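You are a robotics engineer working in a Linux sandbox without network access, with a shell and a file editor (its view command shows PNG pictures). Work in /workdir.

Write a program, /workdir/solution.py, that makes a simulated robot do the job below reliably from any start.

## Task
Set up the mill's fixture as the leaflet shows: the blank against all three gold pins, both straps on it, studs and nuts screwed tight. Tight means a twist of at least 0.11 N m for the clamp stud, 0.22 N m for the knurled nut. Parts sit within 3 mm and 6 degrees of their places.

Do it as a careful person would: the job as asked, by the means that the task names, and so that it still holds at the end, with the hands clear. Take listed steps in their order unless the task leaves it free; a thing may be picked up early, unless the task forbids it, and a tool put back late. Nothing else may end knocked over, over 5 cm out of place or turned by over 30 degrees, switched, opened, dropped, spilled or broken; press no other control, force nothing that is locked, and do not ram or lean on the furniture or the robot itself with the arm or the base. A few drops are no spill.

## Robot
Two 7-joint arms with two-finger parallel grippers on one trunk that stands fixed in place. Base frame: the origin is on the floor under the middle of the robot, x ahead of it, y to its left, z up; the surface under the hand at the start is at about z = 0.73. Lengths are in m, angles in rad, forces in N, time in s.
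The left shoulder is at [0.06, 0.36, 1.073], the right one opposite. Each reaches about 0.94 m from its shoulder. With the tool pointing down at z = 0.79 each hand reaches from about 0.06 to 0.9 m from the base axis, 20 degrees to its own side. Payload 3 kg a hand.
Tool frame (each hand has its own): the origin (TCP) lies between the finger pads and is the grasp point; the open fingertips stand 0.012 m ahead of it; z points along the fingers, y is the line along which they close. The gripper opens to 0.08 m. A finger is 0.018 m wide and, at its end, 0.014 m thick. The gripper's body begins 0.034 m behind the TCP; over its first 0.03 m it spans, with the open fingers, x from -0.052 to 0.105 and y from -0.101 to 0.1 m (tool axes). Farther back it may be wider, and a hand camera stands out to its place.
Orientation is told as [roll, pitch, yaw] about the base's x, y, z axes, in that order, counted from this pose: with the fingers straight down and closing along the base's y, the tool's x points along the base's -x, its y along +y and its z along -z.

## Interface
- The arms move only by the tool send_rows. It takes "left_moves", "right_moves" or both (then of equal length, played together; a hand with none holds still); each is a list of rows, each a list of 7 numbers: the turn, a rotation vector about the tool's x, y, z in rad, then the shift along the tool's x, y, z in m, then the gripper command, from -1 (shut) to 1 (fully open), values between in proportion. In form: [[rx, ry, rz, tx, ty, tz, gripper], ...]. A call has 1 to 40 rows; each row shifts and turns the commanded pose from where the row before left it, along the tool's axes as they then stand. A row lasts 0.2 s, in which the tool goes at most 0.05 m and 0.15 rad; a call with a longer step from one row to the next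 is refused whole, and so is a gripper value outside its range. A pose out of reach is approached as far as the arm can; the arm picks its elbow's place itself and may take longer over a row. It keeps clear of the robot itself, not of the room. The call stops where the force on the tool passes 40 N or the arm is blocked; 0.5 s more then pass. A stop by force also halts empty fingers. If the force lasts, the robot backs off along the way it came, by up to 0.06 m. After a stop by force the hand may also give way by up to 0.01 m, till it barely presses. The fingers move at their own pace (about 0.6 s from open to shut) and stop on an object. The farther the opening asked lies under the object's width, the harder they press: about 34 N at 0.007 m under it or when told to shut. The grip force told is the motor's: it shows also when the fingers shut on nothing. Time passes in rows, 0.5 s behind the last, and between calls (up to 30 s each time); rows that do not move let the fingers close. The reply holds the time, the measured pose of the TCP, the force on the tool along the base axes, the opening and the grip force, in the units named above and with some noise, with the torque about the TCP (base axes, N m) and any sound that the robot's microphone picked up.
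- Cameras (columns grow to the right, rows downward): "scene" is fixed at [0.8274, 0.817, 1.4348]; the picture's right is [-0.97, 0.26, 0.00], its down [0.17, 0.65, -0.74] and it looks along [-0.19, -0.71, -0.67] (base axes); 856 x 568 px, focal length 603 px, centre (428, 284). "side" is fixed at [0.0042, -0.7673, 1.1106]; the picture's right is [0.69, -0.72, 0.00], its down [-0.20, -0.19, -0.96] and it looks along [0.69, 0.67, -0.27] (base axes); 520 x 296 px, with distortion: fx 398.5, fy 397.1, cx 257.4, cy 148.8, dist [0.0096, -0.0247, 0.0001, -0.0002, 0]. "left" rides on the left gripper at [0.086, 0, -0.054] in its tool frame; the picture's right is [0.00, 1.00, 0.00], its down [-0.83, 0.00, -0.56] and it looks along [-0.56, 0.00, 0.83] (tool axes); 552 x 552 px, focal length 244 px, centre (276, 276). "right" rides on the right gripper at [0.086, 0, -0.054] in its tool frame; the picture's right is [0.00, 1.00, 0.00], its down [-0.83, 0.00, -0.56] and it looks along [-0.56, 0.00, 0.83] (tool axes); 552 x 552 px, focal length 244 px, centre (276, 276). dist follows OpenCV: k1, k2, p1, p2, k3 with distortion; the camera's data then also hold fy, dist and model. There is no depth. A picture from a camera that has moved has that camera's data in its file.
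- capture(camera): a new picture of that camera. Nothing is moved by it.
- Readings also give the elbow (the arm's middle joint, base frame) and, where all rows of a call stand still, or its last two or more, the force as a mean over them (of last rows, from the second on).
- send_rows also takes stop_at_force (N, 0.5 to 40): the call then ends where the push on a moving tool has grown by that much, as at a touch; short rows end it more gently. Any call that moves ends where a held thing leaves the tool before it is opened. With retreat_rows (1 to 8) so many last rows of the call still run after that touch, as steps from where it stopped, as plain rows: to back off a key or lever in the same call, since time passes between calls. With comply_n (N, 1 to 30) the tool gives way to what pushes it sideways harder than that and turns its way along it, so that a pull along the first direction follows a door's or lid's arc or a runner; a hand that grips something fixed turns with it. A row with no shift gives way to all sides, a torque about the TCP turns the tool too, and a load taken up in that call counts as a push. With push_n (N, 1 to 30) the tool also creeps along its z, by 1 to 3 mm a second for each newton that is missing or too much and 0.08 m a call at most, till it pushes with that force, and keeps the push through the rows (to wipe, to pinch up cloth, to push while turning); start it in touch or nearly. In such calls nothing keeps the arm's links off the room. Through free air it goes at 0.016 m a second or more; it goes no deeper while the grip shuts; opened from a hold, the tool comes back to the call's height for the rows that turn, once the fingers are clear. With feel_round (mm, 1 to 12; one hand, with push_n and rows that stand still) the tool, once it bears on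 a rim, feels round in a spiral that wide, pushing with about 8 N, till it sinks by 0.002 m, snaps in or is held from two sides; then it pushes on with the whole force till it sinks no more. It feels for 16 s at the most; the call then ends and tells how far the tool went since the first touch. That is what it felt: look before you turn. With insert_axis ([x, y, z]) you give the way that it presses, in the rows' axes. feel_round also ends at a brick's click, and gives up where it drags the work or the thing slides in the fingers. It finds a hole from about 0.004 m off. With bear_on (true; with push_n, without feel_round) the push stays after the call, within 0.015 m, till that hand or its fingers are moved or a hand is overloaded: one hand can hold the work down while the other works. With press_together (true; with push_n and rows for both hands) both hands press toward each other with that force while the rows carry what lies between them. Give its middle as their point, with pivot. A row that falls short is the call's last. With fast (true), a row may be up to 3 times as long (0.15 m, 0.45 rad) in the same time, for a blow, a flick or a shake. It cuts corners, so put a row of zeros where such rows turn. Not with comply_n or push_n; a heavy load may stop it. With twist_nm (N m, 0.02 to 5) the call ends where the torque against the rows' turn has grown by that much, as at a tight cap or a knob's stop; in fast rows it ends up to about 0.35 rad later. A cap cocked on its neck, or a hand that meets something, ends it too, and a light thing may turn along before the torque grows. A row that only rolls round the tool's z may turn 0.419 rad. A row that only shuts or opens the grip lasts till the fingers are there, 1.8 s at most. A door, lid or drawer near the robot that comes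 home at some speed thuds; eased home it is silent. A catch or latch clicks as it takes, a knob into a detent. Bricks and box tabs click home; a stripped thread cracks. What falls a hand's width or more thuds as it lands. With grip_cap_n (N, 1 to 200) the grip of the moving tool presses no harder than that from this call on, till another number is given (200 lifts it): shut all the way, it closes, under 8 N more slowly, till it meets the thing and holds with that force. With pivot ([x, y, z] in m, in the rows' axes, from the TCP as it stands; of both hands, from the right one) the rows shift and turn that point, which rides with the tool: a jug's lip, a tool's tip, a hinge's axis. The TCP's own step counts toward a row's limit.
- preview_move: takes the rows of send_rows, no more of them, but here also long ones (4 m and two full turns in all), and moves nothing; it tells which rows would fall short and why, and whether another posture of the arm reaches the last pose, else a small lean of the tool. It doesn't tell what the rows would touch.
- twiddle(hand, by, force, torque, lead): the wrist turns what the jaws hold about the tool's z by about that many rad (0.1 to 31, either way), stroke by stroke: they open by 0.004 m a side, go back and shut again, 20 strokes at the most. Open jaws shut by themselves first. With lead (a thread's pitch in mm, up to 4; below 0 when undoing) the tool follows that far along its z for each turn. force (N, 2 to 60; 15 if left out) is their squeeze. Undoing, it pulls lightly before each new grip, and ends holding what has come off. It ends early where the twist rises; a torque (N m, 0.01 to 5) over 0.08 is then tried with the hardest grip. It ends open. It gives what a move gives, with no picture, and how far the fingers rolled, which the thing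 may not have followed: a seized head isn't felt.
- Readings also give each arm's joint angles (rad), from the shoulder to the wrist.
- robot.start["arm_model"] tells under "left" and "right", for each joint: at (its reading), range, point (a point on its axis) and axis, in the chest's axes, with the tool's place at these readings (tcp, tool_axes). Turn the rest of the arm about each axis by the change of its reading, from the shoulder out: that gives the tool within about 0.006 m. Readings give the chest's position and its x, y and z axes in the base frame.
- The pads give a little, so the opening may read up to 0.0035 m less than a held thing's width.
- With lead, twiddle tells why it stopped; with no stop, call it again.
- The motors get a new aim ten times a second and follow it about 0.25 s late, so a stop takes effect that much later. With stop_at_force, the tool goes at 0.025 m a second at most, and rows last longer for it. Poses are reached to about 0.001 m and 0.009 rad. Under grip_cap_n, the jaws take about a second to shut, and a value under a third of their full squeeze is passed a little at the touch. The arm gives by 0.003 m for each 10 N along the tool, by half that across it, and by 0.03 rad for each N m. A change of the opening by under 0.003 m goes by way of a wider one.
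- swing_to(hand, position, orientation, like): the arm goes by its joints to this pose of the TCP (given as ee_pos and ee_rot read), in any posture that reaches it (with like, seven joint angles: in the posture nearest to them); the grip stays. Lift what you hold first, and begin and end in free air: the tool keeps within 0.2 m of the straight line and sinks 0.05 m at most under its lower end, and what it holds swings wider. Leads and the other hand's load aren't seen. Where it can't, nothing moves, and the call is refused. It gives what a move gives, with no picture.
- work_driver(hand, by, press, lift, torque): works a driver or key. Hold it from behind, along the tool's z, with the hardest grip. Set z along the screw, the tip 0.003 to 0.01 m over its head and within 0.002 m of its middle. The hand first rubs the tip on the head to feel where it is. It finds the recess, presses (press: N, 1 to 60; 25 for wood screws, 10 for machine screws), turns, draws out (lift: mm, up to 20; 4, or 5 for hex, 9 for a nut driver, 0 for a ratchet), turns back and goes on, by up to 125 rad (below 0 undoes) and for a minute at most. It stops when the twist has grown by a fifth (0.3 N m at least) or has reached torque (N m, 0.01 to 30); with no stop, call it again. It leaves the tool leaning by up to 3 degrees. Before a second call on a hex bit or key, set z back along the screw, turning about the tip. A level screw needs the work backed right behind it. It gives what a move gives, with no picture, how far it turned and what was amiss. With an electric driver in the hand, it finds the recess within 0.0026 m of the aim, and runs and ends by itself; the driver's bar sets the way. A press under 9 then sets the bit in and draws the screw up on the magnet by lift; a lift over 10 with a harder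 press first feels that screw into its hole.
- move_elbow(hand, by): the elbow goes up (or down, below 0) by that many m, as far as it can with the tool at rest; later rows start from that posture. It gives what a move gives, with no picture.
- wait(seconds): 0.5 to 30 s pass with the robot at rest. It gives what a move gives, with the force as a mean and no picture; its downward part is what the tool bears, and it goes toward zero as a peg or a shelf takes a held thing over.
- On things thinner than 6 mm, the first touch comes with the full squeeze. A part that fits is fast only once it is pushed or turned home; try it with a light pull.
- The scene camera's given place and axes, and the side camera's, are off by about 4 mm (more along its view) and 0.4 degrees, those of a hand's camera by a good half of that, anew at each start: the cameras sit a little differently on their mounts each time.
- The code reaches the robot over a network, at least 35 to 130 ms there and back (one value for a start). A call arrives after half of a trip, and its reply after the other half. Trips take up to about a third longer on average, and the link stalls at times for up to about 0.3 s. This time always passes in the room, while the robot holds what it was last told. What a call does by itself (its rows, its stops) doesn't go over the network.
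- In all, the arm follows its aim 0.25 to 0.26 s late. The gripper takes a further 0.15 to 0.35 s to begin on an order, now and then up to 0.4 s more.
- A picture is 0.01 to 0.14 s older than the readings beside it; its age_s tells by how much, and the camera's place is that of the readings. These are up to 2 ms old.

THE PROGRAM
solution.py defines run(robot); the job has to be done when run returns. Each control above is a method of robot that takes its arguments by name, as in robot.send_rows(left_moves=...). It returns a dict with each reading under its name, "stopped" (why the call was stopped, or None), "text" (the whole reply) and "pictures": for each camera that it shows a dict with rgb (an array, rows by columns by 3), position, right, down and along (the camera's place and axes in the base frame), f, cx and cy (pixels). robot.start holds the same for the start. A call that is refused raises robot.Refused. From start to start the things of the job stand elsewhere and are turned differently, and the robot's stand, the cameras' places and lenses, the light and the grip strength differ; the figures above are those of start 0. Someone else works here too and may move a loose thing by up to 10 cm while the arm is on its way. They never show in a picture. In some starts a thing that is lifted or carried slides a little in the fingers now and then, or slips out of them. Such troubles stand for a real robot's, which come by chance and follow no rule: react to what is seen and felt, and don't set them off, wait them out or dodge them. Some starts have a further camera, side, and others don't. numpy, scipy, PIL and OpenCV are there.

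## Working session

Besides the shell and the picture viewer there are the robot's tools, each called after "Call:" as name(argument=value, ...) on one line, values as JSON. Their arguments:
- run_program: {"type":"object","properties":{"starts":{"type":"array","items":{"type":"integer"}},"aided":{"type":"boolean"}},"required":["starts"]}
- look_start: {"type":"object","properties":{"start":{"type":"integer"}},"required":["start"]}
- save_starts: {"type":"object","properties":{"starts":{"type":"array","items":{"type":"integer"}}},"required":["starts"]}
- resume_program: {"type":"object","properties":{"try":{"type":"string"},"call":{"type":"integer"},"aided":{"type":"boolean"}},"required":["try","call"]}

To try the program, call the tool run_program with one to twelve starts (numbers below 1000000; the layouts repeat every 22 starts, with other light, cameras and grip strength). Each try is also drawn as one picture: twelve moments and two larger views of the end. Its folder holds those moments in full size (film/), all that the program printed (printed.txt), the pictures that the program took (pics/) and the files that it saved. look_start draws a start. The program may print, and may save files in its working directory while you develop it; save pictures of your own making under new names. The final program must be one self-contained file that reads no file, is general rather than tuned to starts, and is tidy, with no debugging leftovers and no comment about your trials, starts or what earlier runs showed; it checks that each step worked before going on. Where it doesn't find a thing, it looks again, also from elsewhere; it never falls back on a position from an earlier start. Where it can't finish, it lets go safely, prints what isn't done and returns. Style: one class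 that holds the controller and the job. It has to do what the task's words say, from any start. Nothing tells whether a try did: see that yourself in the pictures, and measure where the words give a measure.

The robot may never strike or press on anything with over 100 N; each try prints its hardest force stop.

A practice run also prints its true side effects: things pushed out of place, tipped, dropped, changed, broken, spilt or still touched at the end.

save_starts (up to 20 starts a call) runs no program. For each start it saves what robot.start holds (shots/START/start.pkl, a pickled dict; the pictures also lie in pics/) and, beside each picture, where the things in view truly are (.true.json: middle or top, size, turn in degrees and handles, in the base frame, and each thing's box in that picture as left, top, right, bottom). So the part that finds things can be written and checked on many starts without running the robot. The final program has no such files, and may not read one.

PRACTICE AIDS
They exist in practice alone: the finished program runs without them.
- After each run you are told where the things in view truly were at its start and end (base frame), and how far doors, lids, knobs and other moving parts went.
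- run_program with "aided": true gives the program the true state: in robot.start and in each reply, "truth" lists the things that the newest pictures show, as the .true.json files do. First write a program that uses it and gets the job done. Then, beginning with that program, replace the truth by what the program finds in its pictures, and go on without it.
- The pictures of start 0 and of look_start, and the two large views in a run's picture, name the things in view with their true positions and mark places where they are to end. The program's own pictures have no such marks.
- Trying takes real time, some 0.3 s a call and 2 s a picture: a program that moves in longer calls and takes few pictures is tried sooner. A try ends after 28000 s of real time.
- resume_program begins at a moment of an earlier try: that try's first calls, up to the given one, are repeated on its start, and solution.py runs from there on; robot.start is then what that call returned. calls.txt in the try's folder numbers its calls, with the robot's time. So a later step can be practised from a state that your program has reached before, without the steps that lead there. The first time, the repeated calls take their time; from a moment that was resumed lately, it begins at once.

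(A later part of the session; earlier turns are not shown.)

Call:
run_program(starts=[12,13,14,15,16,17,18,19,20,21,9], aided=true)

```text
start 12: the program ran to its end; ended at 119 s after 87 calls; force stops 0; side effects: none; picture: runs/011_start12/film.png
truly, at the start (base frame, m): rest button middle [0.676, 0.441, 0.743], turned -146.0 degrees; locating pin middle [0.619, 0.472, 0.752], turned 107.0 degrees; rest button middle [0.518, 0.278, 0.743], turned -119.0 degrees; locating pin middle [0.68, 0.354, 0.76], turned -90.0 degrees; rest button middle [0.578, 0.145, 0.743], turned -90.0 degrees; locating pin middle [0.68, 0.306, 0.76], turned -90.0 degrees; datum ball middle [0.547, 0.068, 0.755], turned 81.0 degrees; setting block middle [0.881, -0.496, 0.746], turned -91.0 degrees; flat blank middle [0.605, -0.195, 0.744], turned 99.0 degrees; heel post middle [0.517, 0.371, 0.757], turned 17.0 degrees; toe strap middle [0.686, -0.333, 0.737], turned 38.0 degrees; thick washer middle [0.78, -0.193, 0.752], turned -90.0 degrees; heel post middle [0.557, 0.426, 0.74], turned 90.0 degrees; toe strap middle [0.656, -0.468, 0.737], turned -42.0 degrees; thick washer middle [0.78, -0.239, 0.752], turned -90.0 degrees; clamp stud middle [0.732, 0.402, 0.782], turned -90.0 degrees
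truly, at the end (base frame, m): rest button middle [0.676, 0.441, 0.743], turned -146.0 degrees; locating pin middle [0.619, 0.472, 0.752], turned 107.0 degrees; rest button middle [0.518, 0.278, 0.743], turned -119.0 degrees; locating pin middle [0.68, 0.354, 0.76], turned -90.0 degrees; rest button middle [0.578, 0.145, 0.743], turned -90.0 degrees; locating pin middle [0.68, 0.306, 0.76], turned -90.0 degrees; datum ball middle [0.547, 0.068, 0.755], turned 81.0 degrees; setting block middle [0.881, -0.496, 0.746], turned -91.0 degrees; flat blank middle [0.605, -0.195, 0.744], turned 99.0 degrees; heel post middle [0.517, 0.371, 0.757], turned 17.0 degrees; toe strap middle [0.686, -0.333, 0.737], turned 38.0 degrees; thick washer middle [0.78, -0.193, 0.752], turned -90.0 degrees; heel post middle [0.557, 0.426, 0.74], turned 90.0 degrees; toe strap middle [0.656, -0.468, 0.737], turned -42.0 degrees; thick washer middle [0.78, -0.239, 0.752], turned -90.0 degrees; clamp stud middle [0.732, 0.402, 0.782], turned -90.0 degrees

start 13: the program ran to its end; ended at 122 s after 87 calls; force stops 0; side effects: none; picture: runs/011_start13/film.png
truly, at the start (base frame, m): rest button middle [0.8, 0.288, 0.743], turned 6.0 degrees; locating pin middle [0.68, 0.402, 0.76], turned -90.0 degrees; rest button middle [0.659, 0.455, 0.743], turned 101.0 degrees; locating pin middle [0.68, 0.354, 0.76], turned -90.0 degrees; rest button middle [0.571, 0.218, 0.743], turned -54.0 degrees; locating pin middle [0.676, 0.215, 0.752], turned 109.0 degrees; datum ball middle [0.811, 0.137, 0.755], turned 105.0 degrees; setting block middle [0.853, -0.205, 0.741], turned -128.0 degrees; flat blank middle [0.573, -0.159, 0.744], turned 16.0 degrees; heel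 post middle [0.576, 0.122, 0.757], turned 35.0 degrees; toe strap middle [0.6, -0.296, 0.737], turned 20.0 degrees; thick washer middle [0.78, -0.193, 0.752], turned -90.0 degrees; heel post middle [0.617, 0.464, 0.757], turned -112.0 degrees; toe strap middle [0.599, -0.433, 0.737], turned 160.0 degrees; thick washer middle [0.78, -0.239, 0.752], turned -90.0 degrees; clamp stud middle [0.732, 0.402, 0.782], turned -90.0 degrees
truly, at the end (base frame, m): rest button middle [0.8, 0.288, 0.743], turned 6.0 degrees; locating pin middle [0.68, 0.402, 0.76], turned -90.0 degrees; rest button middle [0.659, 0.455, 0.743], turned 101.0 degrees; locating pin middle [0.68, 0.354, 0.76], turned -90.0 degrees; rest button middle [0.571, 0.218, 0.743], turned -54.0 degrees; locating pin middle [0.676, 0.215, 0.752], turned 109.0 degrees; datum ball middle [0.811, 0.137, 0.755], turned 105.0 degrees; setting block middle [0.853, -0.205, 0.741], turned -128.0 degrees; flat blank middle [0.573, -0.159, 0.744], turned 16.0 degrees; heel post middle [0.576, 0.122, 0.757], turned 35.0 degrees; toe strap middle [0.6, -0.296, 0.737], turned 20.0 degrees; thick washer middle [0.78, -0.193, 0.752], turned -90.0 degrees; heel post middle [0.617, 0.464, 0.757], turned -112.0 degrees; toe strap middle [0.599, -0.433, 0.737], turned 160.0 degrees; thick washer middle [0.78, -0.239, 0.752], turned -90.0 degrees; clamp stud middle [0.732, 0.402, 0.782], turned -90.0 degrees

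start 14: the program ran to its end; ended at 122 s after 87 calls; force stops 0; side effects: none; picture: runs/011_start14/film.png
truly, at the start (base frame, m): rest button middle [0.624, 0.526, 0.743], turned 73.0 degrees; locating pin middle [0.679, 0.569, 0.752], turned -93.0 degrees; rest button middle [0.726, 0.394, 0.743], turned -62.0 degrees; locating pin middle [0.63, 0.404, 0.76], turned -90.0 degrees; rest button middle [0.863, 0.315, 0.743], turned 123.0 degrees; locating pin middle [0.63, 0.356, 0.76], turned -90.0 degrees; datum ball middle [0.78, 0.04, 0.755], turned 81.0 degrees; setting block middle [0.786, -0.2, 0.747], turned -162.0 degrees; flat blank middle [0.597, -0.122, 0.744], turned 0.0 degrees; heel post middle [0.9, 0.365, 0.757], turned 59.0 degrees; toe strap middle [0.592, -0.259, 0.737], turned -5.0 degrees; thick washer middle [0.73, -0.143, 0.752], turned -90.0 degrees; heel post middle [0.59, 0.256, 0.757], turned -44.0 degrees; toe strap middle [0.569, -0.387, 0.737], turned 63.0 degrees; thick washer middle [0.732, -0.217, 0.744], turned -91.0 degrees; clamp stud middle [0.682, 0.452, 0.782], turned -90.0 degrees
truly, at the end (base frame, m): rest button middle [0.624, 0.526, 0.743], turned 73.0 degrees; locating pin middle [0.679, 0.569, 0.752], turned -93.0 degrees; rest button middle [0.726, 0.394, 0.743], turned -62.0 degrees; locating pin middle [0.63, 0.404, 0.76], turned -90.0 degrees; rest button middle [0.863, 0.315, 0.743], turned 123.0 degrees; locating pin middle [0.63, 0.356, 0.76], turned -90.0 degrees; datum ball middle [0.78, 0.04, 0.755], turned 81.0 degrees; setting block middle [0.786, -0.2, 0.747], turned -162.0 degrees; flat blank middle [0.597, -0.122, 0.744], turned 0.0 degrees; heel post middle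 [0.9, 0.365, 0.757], turned 59.0 degrees; toe strap middle [0.592, -0.259, 0.737], turned -5.0 degrees; thick washer middle [0.73, -0.143, 0.752], turned -90.0 degrees; heel post middle [0.59, 0.256, 0.757], turned -44.0 degrees; toe strap middle [0.569, -0.387, 0.737], turned 63.0 degrees; thick washer middle [0.732, -0.217, 0.744], turned -91.0 degrees; clamp stud middle [0.682, 0.452, 0.782], turned -90.0 degrees

start 15: the program ran to its end; ended at 125 s after 87 calls; force stops 0; side effects: none; picture: runs/011_start15/film.png
truly, at the start (base frame, m): rest button middle [0.559, 0.163, 0.743], turned -19.0 degrees; locating pin middle [0.68, 0.542, 0.752], turned 44.0 degrees; rest button middle [0.684, 0.246, 0.743], turned 49.0 degrees; locating pin middle [0.63, 0.404, 0.76], turned -90.0 degrees; rest button middle [0.783, 0.436, 0.743], turned 15.0 degrees; locating pin middle [0.63, 0.356, 0.76], turned -90.0 degrees; datum ball middle [0.492, 0.217, 0.755], turned 71.0 degrees; setting block middle [0.792, -0.158, 0.746], turned -42.0 degrees; flat blank middle [0.583, -0.131, 0.744], turned 48.0 degrees; heel post middle [0.525, 0.405, 0.757], turned -126.0 degrees; toe strap middle [0.632, -0.298, 0.737], turned -12.0 degrees; thick washer middle [0.73, -0.143, 0.752], turned -90.0 degrees; heel post middle [0.581, 0.239, 0.74], turned -179.0 degrees; toe strap middle [0.507, -0.302, 0.737], turned 26.0 degrees; thick washer middle [0.732, -0.213, 0.744], turned -87.0 degrees; clamp stud middle [0.682, 0.452, 0.782], turned -90.0 degrees
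truly, at the end (base frame, m): rest button middle [0.559, 0.163, 0.743], turned -19.0 degrees; locating pin middle [0.68, 0.542, 0.752], turned 44.0 degrees; rest button middle [0.684, 0.246, 0.743], turned 49.0 degrees; locating pin middle [0.63, 0.404, 0.76], turned -90.0 degrees; rest button middle [0.783, 0.436, 0.743], turned 15.0 degrees; locating pin middle [0.63, 0.356, 0.76], turned -90.0 degrees; datum ball middle [0.492, 0.217, 0.755], turned 71.0 degrees; setting block middle [0.792, -0.158, 0.746], turned -42.0 degrees; flat blank middle [0.583, -0.131, 0.744], turned 48.0 degrees; heel post middle [0.525, 0.405, 0.757], turned -126.0 degrees; toe strap middle [0.632, -0.298, 0.737], turned -12.0 degrees; thick washer middle [0.73, -0.143, 0.752], turned -90.0 degrees; heel post middle [0.581, 0.239, 0.74], turned -179.0 degrees; toe strap middle [0.507, -0.302, 0.737], turned 26.0 degrees; thick washer middle [0.732, -0.213, 0.744], turned -87.0 degrees; clamp stud middle [0.682, 0.452, 0.782], turned -90.0 degrees

start 16: the program ran to its end; ended at 124 s after 87 calls; force stops 0; side effects: none; picture: runs/011_start16/film.png
truly, at the start (base frame, m): rest button middle [0.563, 0.397, 0.743], turned 66.0 degrees; locating pin middle [0.616, 0.401, 0.752], turned 158.0 degrees; rest button middle [0.434, 0.14, 0.743], turned 81.0 degrees; locating pin middle [0.58, 0.304, 0.76], turned -90.0 degrees; rest button middle [0.432, 0.031, 0.743], turned -149.0 degrees; locating pin middle [0.58, 0.256, 0.76], turned -90.0 degrees; datum ball middle [0.51, 0.1, 0.755], turned -104.0 degrees; setting block middle [0.807, -0.495, 0.746], turned 62.0 degrees; flat blank middle [0.488, -0.227, 0.744], turned -32.0 degrees; heel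 post middle [0.694, 0.197, 0.757], turned -91.0 degrees; toe strap middle [0.525, -0.34, 0.737], turned 2.0 degrees; thick washer middle [0.68, -0.243, 0.752], turned -90.0 degrees; heel post middle [0.707, 0.362, 0.74], turned 91.0 degrees; toe strap middle [0.488, -0.501, 0.737], turned 134.0 degrees; thick washer middle [0.68, -0.289, 0.752], turned -90.0 degrees; clamp stud middle [0.632, 0.352, 0.782], turned -90.0 degrees
truly, at the end (base frame, m): rest button middle [0.563, 0.397, 0.743], turned 66.0 degrees; locating pin middle [0.616, 0.401, 0.752], turned 158.0 degrees; rest button middle [0.434, 0.14, 0.743], turned 81.0 degrees; locating pin middle [0.58, 0.304, 0.76], turned -90.0 degrees; rest button middle [0.432, 0.031, 0.743], turned -149.0 degrees; locating pin middle [0.58, 0.256, 0.76], turned -90.0 degrees; datum ball middle [0.51, 0.1, 0.755], turned -104.0 degrees; setting block middle [0.807, -0.495, 0.746], turned 62.0 degrees; flat blank middle [0.488, -0.227, 0.744], turned -32.0 degrees; heel post middle [0.694, 0.197, 0.757], turned -91.0 degrees; toe strap middle [0.525, -0.34, 0.737], turned 2.0 degrees; thick washer middle [0.68, -0.243, 0.752], turned -90.0 degrees; heel post middle [0.707, 0.362, 0.74], turned 91.0 degrees; toe strap middle [0.488, -0.501, 0.737], turned 134.0 degrees; thick washer middle [0.68, -0.289, 0.752], turned -90.0 degrees; clamp stud middle [0.632, 0.352, 0.782], turned -90.0 degrees

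start 17: the program ran to its end; ended at 119 s after 87 calls; force stops 0; side effects: none; picture: runs/011_start17/film.png
truly, at the start (base frame, m): rest button middle [0.679, 0.394, 0.743], turned -43.0 degrees; locating pin middle [0.58, 0.502, 0.76], turned -90.0 degrees; rest button middle [0.488, 0.56, 0.739], turned -160.0 degrees; locating pin middle [0.58, 0.454, 0.76], turned -90.0 degrees; rest button middle [0.749, 0.461, 0.743], turned -94.0 degrees; locating pin middle [0.556, 0.312, 0.752], turned -136.0 degrees; datum ball middle [0.478, 0.393, 0.755], turned 0.0 degrees; setting block middle [0.786, -0.173, 0.746], turned -145.0 degrees; flat blank middle [0.566, -0.077, 0.744], turned 120.0 degrees; heel post middle [0.504, 0.177, 0.757], turned 117.0 degrees; toe strap middle [0.46, -0.116, 0.737], turned -109.0 degrees; thick washer middle [0.68, -0.093, 0.752], turned -90.0 degrees; heel post middle [0.452, 0.157, 0.757], turned -87.0 degrees; toe strap middle [0.535, -0.303, 0.737], turned -76.0 degrees; thick washer middle [0.68, -0.139, 0.752], turned -90.0 degrees; clamp stud middle [0.632, 0.502, 0.782], turned -90.0 degrees
truly, at the end (base frame, m): rest button middle [0.679, 0.394, 0.743], turned -43.0 degrees; locating pin middle [0.58, 0.502, 0.76], turned -90.0 degrees; rest button middle [0.488, 0.56, 0.739], turned -160.0 degrees; locating pin middle [0.58, 0.454, 0.76], turned -90.0 degrees; rest button middle [0.749, 0.461, 0.743], turned -94.0 degrees; locating pin middle [0.556, 0.312, 0.752], turned -136.0 degrees; datum ball middle [0.478, 0.393, 0.755], turned 0.0 degrees; setting block middle [0.786, -0.173, 0.746], turned -145.0 degrees; flat blank middle [0.566, -0.077, 0.744], turned 120.0 degrees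; heel post middle [0.504, 0.177, 0.757], turned 117.0 degrees; toe strap middle [0.46, -0.116, 0.737], turned -109.0 degrees; thick washer middle [0.68, -0.093, 0.752], turned -90.0 degrees; heel post middle [0.452, 0.157, 0.757], turned -87.0 degrees; toe strap middle [0.535, -0.303, 0.737], turned -76.0 degrees; thick washer middle [0.68, -0.139, 0.752], turned -90.0 degrees; clamp stud middle [0.632, 0.502, 0.782], turned -90.0 degrees

start 18: the program ran to its end; ended at 118 s after 87 calls; force stops 0; side effects: none; picture: runs/011_start18/film.png
truly, at the start (base frame, m): rest button middle [0.687, 0.278, 0.743], turned 69.0 degrees; locating pin middle [0.58, 0.452, 0.76], turned -90.0 degrees; rest button middle [0.441, 0.309, 0.743], turned 163.0 degrees; locating pin middle [0.58, 0.404, 0.76], turned -90.0 degrees; rest button middle [0.466, 0.383, 0.743], turned 134.0 degrees; locating pin middle [0.509, 0.26, 0.752], turned 9.0 degrees; datum ball middle [0.784, 0.32, 0.755], turned 69.0 degrees; setting block middle [0.616, -0.199, 0.746], turned 48.0 degrees; flat blank middle [0.48, -0.045, 0.744], turned -34.0 degrees; heel post middle [0.431, 0.514, 0.757], turned -46.0 degrees; toe strap middle [0.489, -0.165, 0.737], turned -21.0 degrees; thick washer middle [0.68, -0.143, 0.752], turned -90.0 degrees; heel post middle [0.762, 0.116, 0.757], turned 41.0 degrees; toe strap middle [0.571, -0.37, 0.737], turned -87.0 degrees; thick washer middle [0.68, -0.189, 0.752], turned -90.0 degrees; clamp stud middle [0.632, 0.452, 0.782], turned -90.0 degrees
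truly, at the end (base frame, m): rest button middle [0.687, 0.278, 0.743], turned 69.0 degrees; locating pin middle [0.58, 0.452, 0.76], turned -90.0 degrees; rest button middle [0.441, 0.309, 0.743], turned 163.0 degrees; locating pin middle [0.58, 0.404, 0.76], turned -90.0 degrees; rest button middle [0.466, 0.383, 0.743], turned 134.0 degrees; locating pin middle [0.509, 0.26, 0.752], turned 9.0 degrees; datum ball middle [0.784, 0.32, 0.755], turned 69.0 degrees; setting block middle [0.616, -0.199, 0.746], turned 48.0 degrees; flat blank middle [0.48, -0.045, 0.744], turned -34.0 degrees; heel post middle [0.431, 0.514, 0.757], turned -46.0 degrees; toe strap middle [0.489, -0.165, 0.737], turned -21.0 degrees; thick washer middle [0.68, -0.143, 0.752], turned -90.0 degrees; heel post middle [0.762, 0.116, 0.757], turned 41.0 degrees; toe strap middle [0.571, -0.37, 0.737], turned -87.0 degrees; thick washer middle [0.68, -0.189, 0.752], turned -90.0 degrees; clamp stud middle [0.632, 0.452, 0.782], turned -90.0 degrees

start 19: the program ran to its end; ended at 121 s after 87 calls; force stops 0; side effects: none; picture: runs/011_start19/film.png
truly, at the start (base frame, m): rest button middle [0.411, 0.525, 0.743], turned 53.0 degrees; locating pin middle [0.668, 0.517, 0.752], turned -88.0 degrees; rest button middle [0.682, 0.239, 0.743], turned 114.0 degrees; locating pin middle [0.49, 0.431, 0.752], turned 98.0 degrees; rest button middle [0.507, 0.174, 0.743], turned -179.0 degrees; locating pin middle [0.58, 0.356, 0.76], turned -90.0 degrees; datum ball middle [0.514, 0.5, 0.755], turned 43.0 degrees; setting block middle [0.538, -0.379, 0.746], turned -127.0 degrees; flat blank middle [0.476, -0.037, 0.744], turned -50.0 degrees; heel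 post middle [0.704, 0.397, 0.74], turned -90.0 degrees; toe strap middle [0.491, -0.202, 0.737], turned -45.0 degrees; thick washer middle [0.68, -0.143, 0.752], turned -90.0 degrees; heel post middle [0.632, 0.554, 0.757], turned 87.0 degrees; toe strap middle [0.473, -0.355, 0.737], turned 107.0 degrees; thick washer middle [0.68, -0.189, 0.752], turned -90.0 degrees; clamp stud middle [0.632, 0.452, 0.782], turned -90.0 degrees
truly, at the end (base frame, m): rest button middle [0.411, 0.525, 0.743], turned 53.0 degrees; locating pin middle [0.668, 0.517, 0.752], turned -88.0 degrees; rest button middle [0.682, 0.239, 0.743], turned 114.0 degrees; locating pin middle [0.49, 0.431, 0.752], turned 98.0 degrees; rest button middle [0.507, 0.174, 0.743], turned -179.0 degrees; locating pin middle [0.58, 0.356, 0.76], turned -90.0 degrees; datum ball middle [0.514, 0.5, 0.755], turned 43.0 degrees; setting block middle [0.538, -0.379, 0.746], turned -127.0 degrees; flat blank middle [0.476, -0.037, 0.744], turned -50.0 degrees; heel post middle [0.704, 0.397, 0.74], turned -90.0 degrees; toe strap middle [0.491, -0.202, 0.737], turned -45.0 degrees; thick washer middle [0.68, -0.143, 0.752], turned -90.0 degrees; heel post middle [0.632, 0.554, 0.757], turned 87.0 degrees; toe strap middle [0.473, -0.355, 0.737], turned 107.0 degrees; thick washer middle [0.68, -0.189, 0.752], turned -90.0 degrees; clamp stud middle [0.632, 0.452, 0.782], turned -90.0 degrees

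start 20: the program ran to its end; ended at 117 s after 87 calls; force stops 0; side effects: none; picture: runs/011_start20/film.png
truly, at the start (base frame, m): rest button middle [0.943, 0.386, 0.743], turned 108.0 degrees; locating pin middle [0.776, 0.603, 0.752], turned 54.0 degrees; rest button middle [0.828, 0.533, 0.743], turned -105.0 degrees; locating pin middle [0.68, 0.454, 0.76], turned -90.0 degrees; rest button middle [0.664, 0.293, 0.743], turned -91.0 degrees; locating pin middle [0.68, 0.406, 0.76], turned -90.0 degrees; datum ball middle [0.55, 0.391, 0.755], turned 19.0 degrees; setting block middle [0.718, -0.185, 0.746], turned 129.0 degrees; flat blank middle [0.68, -0.088, 0.744], turned -151.0 degrees; heel post middle [0.582, 0.273, 0.757], turned 132.0 degrees; toe strap middle [0.62, -0.209, 0.737], turned -177.0 degrees; thick washer middle [0.78, -0.093, 0.752], turned -90.0 degrees; heel post middle [0.845, 0.353, 0.757], turned 146.0 degrees; toe strap middle [0.608, -0.326, 0.737], turned 62.0 degrees; thick washer middle [0.777, -0.163, 0.744], turned -88.0 degrees; clamp stud middle [0.732, 0.502, 0.782], turned -90.0 degrees
truly, at the end (base frame, m): rest button middle [0.943, 0.386, 0.743], turned 108.0 degrees; locating pin middle [0.776, 0.603, 0.752], turned 54.0 degrees; rest button middle [0.828, 0.533, 0.743], turned -105.0 degrees; locating pin middle [0.68, 0.454, 0.76], turned -90.0 degrees; rest button middle [0.664, 0.293, 0.743], turned -91.0 degrees; locating pin middle [0.68, 0.406, 0.76], turned -90.0 degrees; datum ball middle [0.55, 0.391, 0.755], turned 19.0 degrees; setting block middle [0.718, -0.185, 0.746], turned 129.0 degrees; flat blank middle [0.68, -0.088, 0.744], turned -151.0 degrees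; heel post middle [0.582, 0.273, 0.757], turned 132.0 degrees; toe strap middle [0.62, -0.209, 0.737], turned -177.0 degrees; thick washer middle [0.78, -0.093, 0.752], turned -90.0 degrees; heel post middle [0.845, 0.353, 0.757], turned 146.0 degrees; toe strap middle [0.608, -0.326, 0.737], turned 62.0 degrees; thick washer middle [0.777, -0.163, 0.744], turned -88.0 degrees; clamp stud middle [0.732, 0.502, 0.782], turned -90.0 degrees

start 21: the program ran to its end; ended at 127 s after 87 calls; force stops 0; side effects: none; picture: runs/011_start21/film.png
truly, at the start (base frame, m): rest button middle [0.58, 0.283, 0.743], turned -137.0 degrees; locating pin middle [0.49, 0.369, 0.752], turned -3.0 degrees; rest button middle [0.763, 0.544, 0.743], turned -11.0 degrees; locating pin middle [0.63, 0.454, 0.76], turned -90.0 degrees; rest button middle [0.645, 0.594, 0.743], turned -130.0 degrees; locating pin middle [0.681, 0.294, 0.752], turned 88.0 degrees; datum ball middle [0.568, 0.58, 0.755], turned 10.0 degrees; setting block middle [0.767, 0.018, 0.746], turned -117.0 degrees; flat blank middle [0.536, -0.017, 0.744], turned 51.0 degrees; heel post middle [0.507, 0.121, 0.757], turned 46.0 degrees; toe strap middle [0.578, -0.152, 0.737], turned -12.0 degrees; thick washer middle [0.73, -0.093, 0.752], turned -90.0 degrees; heel post middle [0.536, 0.335, 0.757], turned -13.0 degrees; toe strap middle [0.554, -0.239, 0.737], turned -150.0 degrees; thick washer middle [0.734, -0.155, 0.749], turned -92.0 degrees; clamp stud middle [0.682, 0.502, 0.782], turned -90.0 degrees
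truly, at the end (base frame, m): rest button middle [0.58, 0.283, 0.743], turned -137.0 degrees; locating pin middle [0.49, 0.369, 0.752], turned -3.0 degrees; rest button middle [0.763, 0.544, 0.743], turned -11.0 degrees; locating pin middle [0.63, 0.454, 0.76], turned -90.0 degrees; rest button middle [0.645, 0.594, 0.743], turned -130.0 degrees; locating pin middle [0.681, 0.294, 0.752], turned 88.0 degrees; datum ball middle [0.568, 0.58, 0.755], turned 10.0 degrees; setting block middle [0.767, 0.018, 0.746], turned -117.0 degrees; flat blank middle [0.536, -0.017, 0.744], turned 51.0 degrees; heel post middle [0.507, 0.121, 0.757], turned 46.0 degrees; toe strap middle [0.578, -0.152, 0.737], turned -12.0 degrees; thick washer middle [0.73, -0.093, 0.752], turned -90.0 degrees; heel post middle [0.536, 0.335, 0.757], turned -13.0 degrees; toe strap middle [0.554, -0.239, 0.737], turned -150.0 degrees; thick washer middle [0.734, -0.155, 0.749], turned -92.0 degrees; clamp stud middle [0.682, 0.502, 0.782], turned -90.0 degrees

start 9: the program ran to its end; ended at 118 s after 87 calls; force stops 0; side effects: none; picture: runs/011_start9/film.png
truly, at the start (base frame, m): rest button middle [0.463, 0.316, 0.743], turned 40.0 degrees; locating pin middle [0.617, 0.469, 0.752], turned 140.0 degrees; rest button middle [0.447, 0.148, 0.743], turned 80.0 degrees; locating pin middle [0.58, 0.304, 0.76], turned -90.0 degrees; rest button middle [0.488, 0.368, 0.743], turned 109.0 degrees; locating pin middle [0.58, 0.256, 0.76], turned -90.0 degrees; datum ball middle [0.72, 0.042, 0.755], turned -162.0 degrees; setting block middle [0.743, -0.258, 0.746], turned 130.0 degrees; flat blank middle [0.53, -0.212, 0.744], turned 2.0 degrees; heel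 post middle [0.446, 0.401, 0.757], turned -16.0 degrees; toe strap middle [0.59, -0.313, 0.737], turned -23.0 degrees; thick washer middle [0.68, -0.243, 0.752], turned -90.0 degrees; heel post middle [0.844, 0.332, 0.757], turned 8.0 degrees; toe strap middle [0.501, -0.465, 0.737], turned -129.0 degrees; thick washer middle [0.68, -0.289, 0.752], turned -90.0 degrees; clamp stud middle [0.632, 0.352, 0.782], turned -90.0 degrees
truly, at the end (base frame, m): rest button middle [0.463, 0.316, 0.743], turned 40.0 degrees; locating pin middle [0.617, 0.469, 0.752], turned 140.0 degrees; rest button middle [0.447, 0.148, 0.743], turned 80.0 degrees; locating pin middle [0.58, 0.304, 0.76], turned -90.0 degrees; rest button middle [0.488, 0.368, 0.743], turned 109.0 degrees; locating pin middle [0.58, 0.256, 0.76], turned -90.0 degrees; datum ball middle [0.72, 0.042, 0.755], turned -162.0 degrees; setting block middle [0.743, -0.258, 0.746], turned 130.0 degrees; flat blank middle [0.53, -0.212, 0.744], turned 2.0 degrees; heel post middle [0.446, 0.401, 0.757], turned -16.0 degrees; toe strap middle [0.59, -0.313, 0.737], turned -23.0 degrees; thick washer middle [0.68, -0.243, 0.752], turned -90.0 degrees; heel post middle [0.844, 0.332, 0.757], turned 8.0 degrees; toe strap middle [0.501, -0.465, 0.737], turned -129.0 degrees; thick washer middle [0.68, -0.289, 0.752], turned -90.0 degrees; clamp stud middle [0.632, 0.352, 0.782], turned -90.0 degrees
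```

```bash
cd /workdir; ls; ls dev tmp | head -80; cat dev/base.py; cat tmp/g.py
```

```text
dev
pics
runs
shots
solution.py
start0
tmp
dev:
base.py
e1.py

tmp:
a.png
b.png
ba.py
ba2.py
g.py
sc0.png
sc1.png
sc2.png
sc3.png
sc4.png
sc5.png
import numpy as np, cv2, pickle, os, time
from scipy.spatial.transform import Rotation as Rot
R0=np.diag([-1.,1,-1])
def RR(roll=0,pitch=0,yaw=0): return Rot.from_euler('xyz',[roll,pitch,yaw]).as_matrix()@R0
class B:
    def __init__(s,robot):
        s.r=robot; s.last=robot.start; s.g={'left':1.,'right':1.}; s.n=0
    def pose(s,h): return np.array(s.last[h+'_ee_pos']),RR(*s.last[h+'_ee_rot'])
    def rows(s,h,p,R,g=None,v=0.045,w=0.14):
        p0,Ra=s.pose(h); p=np.array(p,float)
        if g is not None: s.g[h]=g
        rv=Rot.from_matrix(Ra.T@R).as_rotvec()
        n=int(max(1,np.ceil(np.linalg.norm(p-p0)/v),np.ceil(np.linalg.norm(rv)/w)))
        out=[]
        for i in range(n):
            Ri=Ra@Rot.from_rotvec(rv*i/n).as_matrix()
            out.append([*map(float,rv/n),*map(float,Ri.T@(p-p0)/n),s.g[h]])
        return out
    def go(s,h,p,R,g=None,v=0.045,w=0.14,**k):
        rows=s.rows(h,p,R,g,v,w)
        for i in range(0,len(rows),40):
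            s.last=s.r.send_rows(**{h+'_moves':rows[i:i+40]},**k)
            if s.last['stopped']: break
        q,Rq=s.pose(h)
        print('go',h,np.round(p,4),'err',np.round((q-p)*1000,1),np.round(Rot.from_matrix(Rq@R.T).as_rotvec(),3),s.last['stopped'],'t',s.last['clock'],list(s.last.get('pictures',{})))
        return s.last
    def cap(s,c,name=None):
        r=s.r.capture(camera=c)
        p=r['pictures'][c]
        s.n+=1
        pickle.dump(dict(r,last=dict(s.last)),open(f'cap_{name or s.n}.pkl','wb'))
        return p
    def view(s,h,P,d,R,nm=None,off=0.0):
        al=R@np.array([-.563,0,.826]); dn=R@np.array([-.826,0,-.563])
        a=al-off*dn; a/=np.linalg.norm(a)
        p=np.array(P)-a*d-R@np.array([.086,0,-.054])
        s.go(h,p,R); s.still(h,2)
        return s.cap(h,nm)
    def still(s,h,n=1,g=None,**k):
        if g is not None: s.g[h]=g
        s.last=s.r.send_rows(**{h+'_moves':[[0,0,0,0,0,0,s.g[h]]]*n},**k); return s.last
LOG=open('log.txt','w',buffering=1)
import builtins
def print(*a): builtins.print(*a,file=LOG)
def brief(r,h):
    keep=[l for l in r['text'].split('\n') if not l.startswith(('chest','right_' if h=='left' else 'left_',h+'_joint',h+'_elbow',h+' joints'))]
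    print('   ','; '.join(keep).replace(h+'_',''))
def fine(b,h,p,R,n=3,tol=.0003,**k):
    for i in range(n):
        b.go(h,p,R,**k)
        if np.linalg.norm(b.pose(h)[0]-p)<tol or b.last['stopped']: break
import numpy as np, json, pickle
def ray(c,u,v):
    d=np.array(c['along'])+np.array(c['right'])*(u-c['cx'])/c['f']+np.array(c['down'])*(v-c['cy'])/c['f']
    return np.array(c['position']),d/np.linalg.norm(d)
def onz(c,u,v,z):
    p,d=ray(c,u,v); return p+d*(z-p[2])/d[2]
def proj(c,P):
    q=np.asarray(P)-np.array(c['position']); z=q@np.array(c['along'])
    return np.stack([c['cx']+c['f']*(q@np.array(c['right']))/z,c['cy']+c['f']*(q@np.array(c['down']))/z],-1)
def tri(rs):
    A=np.zeros((3,3));b=np.zeros(3)
    for p,d in rs:
        M=np.eye(3)-np.outer(d,d);A+=M;b+=M@p
    return np.linalg.solve(A,b)
import cv2,glob
def L(run,n):
    d=glob.glob(f'/workdir/runs/{run}*')[0]
    r=pickle.load(open(f'{d}/cap_{n}.pkl','rb')); c=list(r['pictures'].values())[0]; c['last']=r['last']; return c
def crop(c,P,r=70,k=3,flip=True):
    u,v=proj(c,P) if len(P)==3 else P
    im=cv2.getRectSubPix(np.ascontiguousarray(c['rgb']),(2*r,2*r),(float(u),float(v)))[:,:,::-1]
    if flip: im=im[::-1,::-1]
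    return cv2.resize(im,None,fx=k,fy=k,interpolation=cv2.INTER_CUBIC)
def grid(ims,n,fn='/workdir/tmp/a.png'):
    ims=list(ims)
    while len(ims)%n: ims.append(np.zeros_like(ims[0]))
    cv2.imwrite(fn,np.vstack([np.hstack(ims[i:i+n]) for i in range(0,len(ims),n)]))
def ortho(c,C,z,hx,hy,res,yaw=0):
    a=np.arange(hx,-hx-1e-9,-res); b=np.arange(hy,-hy-1e-9,-res)
    A,Bb=np.meshgrid(a,b,indexing='ij')
    P=np.stack([C[0]+A*np.cos(yaw)-Bb*np.sin(yaw),C[1]+A*np.sin(yaw)+Bb*np.cos(yaw),np.full_like(A,z)],-1)
    uv=proj(c,P).astype(np.float32)
    return cv2.remap(np.ascontiguousarray(c['rgb']),uv[...,0]-.5,uv[...,1]-.5,cv2.INTER_CUBIC)[:,:,::-1]
from scipy.spatial.transform import Rotation as Rot
CAL9={'left':[-0.0013,-0.0029,-0.0055,0.0003,-0.0009,0.0046],'right':[0.0007,-0.0004,0.0059,-0.0029,-0.0019,0.0051]}
def fix(c,y):
    c=dict(c); Rc=np.c_[c['right'],c['down'],c['along']]
    c['position']=c['position']+Rc@y[:3]; Rc=Rc@Rot.from_rotvec(y[3:6]).as_matrix()
    c['right'],c['down'],c['along']=Rc.T; return c
def overlay(c,P,lines,r=50,k=8):
    im=crop(c,P,r,k,False).copy(); u0=proj(c,P)
    for l in lines:
        q=(proj(c,np.array(l))-.5-(u0-(r-.5))+.5)*k-.5
        cv2.polylines(im,[np.round(q*16).astype(np.int32)],False,(0,255,0),1,cv2.LINE_AA,4)
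    return im[::-1,::-1]
def rev(P,prof,ax=(0,0,1)):
    t=np.linspace(0,2*np.pi,40); ax=np.array(ax,float); e1=np.cross(ax,[.3,.9,.1]); e1/=np.linalg.norm(e1); e2=np.cross(ax,e1)
    return [np.array(P)+ax*z/1000+r/1000*(np.outer(np.cos(t),e1)+np.outer(np.sin(t),e2)) for r,z in prof]
```

```bash
cd /workdir; cat tmp/ba.py; cat tmp/ba2.py; cat dev/e1.py
```

```text
from g import *
from scipy.spatial.transform import Rotation as Rot
from scipy.optimize import least_squares
from scipy import ndimage as ndi
R0=np.diag([-1.,1,-1])
def RR(roll=0,pitch=0,yaw=0): return Rot.from_euler('xyz',[roll,pitch,yaw]).as_matrix()@R0
F=[('g',33,30,9.5),('g',33,-30,9.5),('g',16,68,9.5),('s',60,18,5),('s',60,-18,5),('s',-60,18,5),('s',-60,-18,5),
('h',0,128,6.7),('h',0,94,5.8),('h',14,48,6.7),('h',-14,48,6.7),('h',0,-48,6.7),('h',0,-94,5.8),('h',0,-128,6.7),('h',-52,75,6.7),('h',-52,-60,4.8),('h',-52,-84,4.8)]
PT=np.array([f[1:3] for f in F],float)
def rings(c):
    im=c['rgb'].astype(np.float32); r,g,b=im.transpose(2,0,1)
    m=((g-b)/(r+10)>.25)&(g/(r+1)>.65)
    cs,hi=cv2.findContours(m.astype(np.uint8),cv2.RETR_CCOMP,cv2.CHAIN_APPROX_NONE)
    out=[]
    for k,h in zip(cs,hi[0]):
        if h[3]<0 and h[2]>=0 and 12<len(k)<130: out.append(k[:,0].mean(0)+.5)
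    return np.array(out)
def measure(c,H):
    im=c['rgb'].astype(np.float32); L=np.log(im+8)
    ch={'g':L[...,0]-L[...,2],'s':-L.mean(2),'h':-L.mean(2)}
    th=np.linspace(0,2*np.pi,48,endpoint=False); U=np.stack([np.cos(th),np.sin(th)],1)
    out=[];rad=[]
    for (k,u,v,r) in F:
        p=np.array([u,v],float); 
        for w in (2.5,1.5,1.2):
            s=np.arange(-w,w+.01,.1)
            Q=p+U[:,None]*(r+s)[None,:,None]
            uv=cv2.perspectiveTransform(Q,H)-.5
            pr=ndi.map_coordinates(ch[k],[uv[...,1],uv[...,0]],order=1,mode='nearest')
            gr=-ndi.gaussian_filter1d(pr,3,axis=1,order=1,mode='nearest')
            i=gr.argmax(1); d=s[i]; W=np.minimum(gr.max(1),np.median(gr.max(1))).clip(0)
            A=np.c_[U,np.ones(48)]; ww=W.copy()+1e-9
            for _ in range(5):
                x=np.linalg.lstsq(A*ww[:,None],d*ww,rcond=None)[0]; e=d-A@x; ww=(W+1e-9)/np.sqrt(1+(e/.25)**2)
            p=p+x[:2]
        ok=np.median(np.abs(e))<.2 and np.median(W)>.008 and abs(x[2])<.7
        out.append(cv2.perspectiveTransform(p[None,None],H)[0,0] if ok else [np.nan]*2); rad.append(r+x[2])
    return np.array(out),np.array(rad)
def obs(c,C):
    P=np.c_[PT/1000+C,np.full(len(PT),.785)]; pr=proj(c,P)
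    rg=rings(c); m=np.array([rg[np.linalg.norm(rg-pr[i],axis=1).argmin()] for i in range(3)])
    if np.abs(m-pr[:3]).max()>25: return None,None
    W=np.array([onz(c,*q,.785)[:2] for q in m]); M=cv2.estimateAffinePartial2D(PT[:3],W)[0]
    pr=proj(c,np.c_[PT@M[:,:2].T+M[:,2],np.full(len(PT),.785)])
    H=cv2.findHomography(PT,pr)[0]
    for _ in range(3):
        o,rad=measure(c,H); ok=np.isfinite(o[:,0])
        H=cv2.findHomography(np.r_[PT[ok],PT],np.r_[o[ok],pr] ,0)[0] if ok.sum()<8 else cv2.findHomography(PT[ok],o[ok],cv2.RANSAC,1.5)[0]
    return o,rad
if __name__=='__main__':
  V=[];RAD=[]
  for hi,h in enumerate(('left','right')):
    for i in range(9):
        c=L('007',f'{h}{i}'); o,rad=obs(c,np.array([.61,-.015]))
        Rc=np.c_[c['right'],c['down'],c['along']]; l=c['last']; Rt=RR(*l[h+'_ee_rot'])
        print(h,i,None if o is None else np.isfinite(o[:,0]).sum(),np.round(Rt.T@(c['position']-l[h+'_ee_pos']),4),np.round(Rt.T@c['along'],4),c['age_s'])
        if o is not None: V.append((hi,c,o)); RAD.append(rad)
  print(np.round(np.median(RAD,0),2))
  def res(x,use):
    pl=Rot.from_rotvec(x[3:6]).as_matrix(); pts=PT+x[26:].reshape(-1,2)
    P=np.c_[pts/1000,np.zeros(len(PT))]@pl.T+x[:3]+[.61,-.015,.785]
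    out=[]
    for hi,c,o in V:
        y=x[6+10*hi:16+10*hi]*use
        Rc=np.c_[c['right'],c['down'],c['along']]
        q=((P-c['position'])@Rc-y[:3])@Rot.from_rotvec(y[3:6]).as_matrix()
        n=q[:,:2]/q[:,2:]; n=n*(1+y[7]*(n**2).sum(1,keepdims=True))
        e=n*c['f']*(1+y[6])+276+y[8:10]*100-o
        out.append(np.nan_to_num(e).ravel())
    return np.r_[np.concatenate(out),x[26:]*.05,x[6:26]*1e-3]
  for use in ([1]*6+[0]*4,[1]*7+[0]*3,[1]*10):
    r=least_squares(res,np.zeros(26+2*len(PT)),args=(np.array(use),),loss='soft_l1',f_scale=.3,x_scale='jac')
    x=r.x; print('rms',np.sqrt((r.fun**2).mean()),np.median(np.abs(r.fun)),np.round(x[:6],4)); print(np.round(x[6:16],4),np.round(x[16:26],4))
    print(np.round(r.fun[:len(V)*34].reshape(len(V),17,2).mean(1).T,2))
  print(np.round(PT+x[26:].reshape(-1,2),2).T)
from ba import *
import ba
V=[]
for hi,h in enumerate(('left','right')):
    D=[]
    for i in range(9):
        c=L('007',f'{h}{i}'); o,rad=obs(c,np.array([.61,-.015])); V.append((hi,c,o))
        l=c['last']; Rt=RR(*l[h+'_ee_rot']); D.append(c['position']-Rt@[.086,0,-.0545]-l[h+'_ee_pos'])
    print(np.round(np.array(D).T*1000,2))
def res(x,use):
    pts=PT+x[32:].reshape(-1,2)
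    out=[]
    for hi,c,o in V:
        z=x[6*hi:6*hi+6]
        P=np.c_[pts/1000,np.zeros(len(PT))]@Rot.from_rotvec(z[3:6]).as_matrix().T+z[:3]+[.61,-.015,.785]
        y=x[12+10*hi:22+10*hi]*use
        Rc=np.c_[c['right'],c['down'],c['along']]
        q=((P-c['position'])@Rc-y[:3])@Rot.from_rotvec(y[3:6]).as_matrix()
        n=q[:,:2]/q[:,2:]; n=n*(1+y[7]*(n**2).sum(1,keepdims=True))
        e=n*c['f']*(1+y[6])+276+y[8:10]*100-o
        out.append(np.nan_to_num(e).ravel())
    return np.r_[np.concatenate(out),x[32:]*.2,x[12:32]*1e-3]
np.set_printoptions(suppress=True,linewidth=150)
for use in ([1]*6+[0]*4,[1]*7+[0]*3,[1]*10):
    r=least_squares(res,np.zeros(32+2*len(PT)),args=(np.array(use),),loss='soft_l1',f_scale=.3,x_scale='jac')
    x=r.x; print('rms',np.sqrt((r.fun**2).mean()),np.median(np.abs(r.fun)),np.round(x[:12],4)); print(np.round(x[12:22],4),np.round(x[22:32],4))
    print(np.round(r.fun[:len(V)*34].reshape(len(V),17,2).mean(1).T,2))
    print(np.round(PT+x[32:].reshape(-1,2),2).T)
def run(robot):
    b=B(robot)
    tr=robot.start['truth']; tr=tr['things'] if isinstance(tr,dict) else tr
    print(robot.start['truth'])
    st=[t for t in tr if 'stud' in t['name']][0]['centre']
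    C=np.array([st[0]-.018,st[1]-.372,.79])
    def cap(h,nm):
        r=robot.capture(camera=h); p=r['pictures'][h]
        cv2.imwrite(f'cap_{nm}.png',p['rgb'][:,:,::-1])
        pickle.dump(dict(cam={k:v for k,v in p.items() if k!='rgb'},hand=h,last={k:v for k,v in b.last.items() if k!='pictures'},truth=r.get('truth')),open(f'cap_{nm}.pkl','wb'))
    def go(h,p,R):
        rows=b.rows(h,p,R); 
        b.last=robot.send_rows(**{h+'_moves':rows+[[0,0,0,0,0,0,b.g[h]]]})
        if b.last['stopped'] or np.linalg.norm(b.pose(h)[0]-p)>.005: print('short',h,p,b.pose(h)[0],b.last['stopped'])
    go('right',[.40,-.50,1.05],RR())
    for h,sg in (('left',1),('right',-1)):
        k=0
        for x,pit,ys in ((.55,.2,(.10,.32,.54)),(.745,0,(.54,.32,.10))):
            for y in ys:
                go(h,[x,y*sg,.98],RR(0,pit,0)); cap(h,f'{h}_s{k}'); k+=1
        sh=np.array([.06,.36*sg]); d=C[:2]-sh; az=np.arctan2(d[1],d[0])
        for i,(r,p,y) in enumerate([(0,0,0),(0,-.3,0),(0,.1,1.3),(-.35,0,1.3),(0,.1,-1.3),(.35,0,-1.3)]):
            R=RR(r,p,y+az); al=R@np.array([-.563,0,.826]); dn=R@np.array([-.826,0,-.563]); a=al-.15*dn; a/=np.linalg.norm(a)
            P=C-np.r_[d/np.linalg.norm(d)*max(0,np.linalg.norm(d)-.73),0]
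            q=P-a*.21-R@np.array([.086,0,-.054]); q[2]=max(q[2],.88)
            go(h,q,R); cap(h,f'{h}_c{i}')
        go(h,[*b.pose(h)[0][:2],.95],RR(0,0,az))
        k=0
        for t in sorted(tr,key=lambda t:t['centre'][1]*sg):
            P=np.array(t['centre'])
            if (t['name'] in ('setting block','flat blank','toe strap','thick washer'))!=(h=='right'): continue
            d=P[:2]-sh; n=np.linalg.norm(d); q=sh+d/n*min(n,.765)
            go(h,[*q,.885],RR(0,0,np.arctan2(d[1],d[0])+(.8 if k%2 else -.8))); cap(h,f'{h}_p{k}'); k+=1
        go(h,[*b.pose(h)[0][:2],.98],RR()); go(h,[.40,.50*sg,1.05],RR())
```

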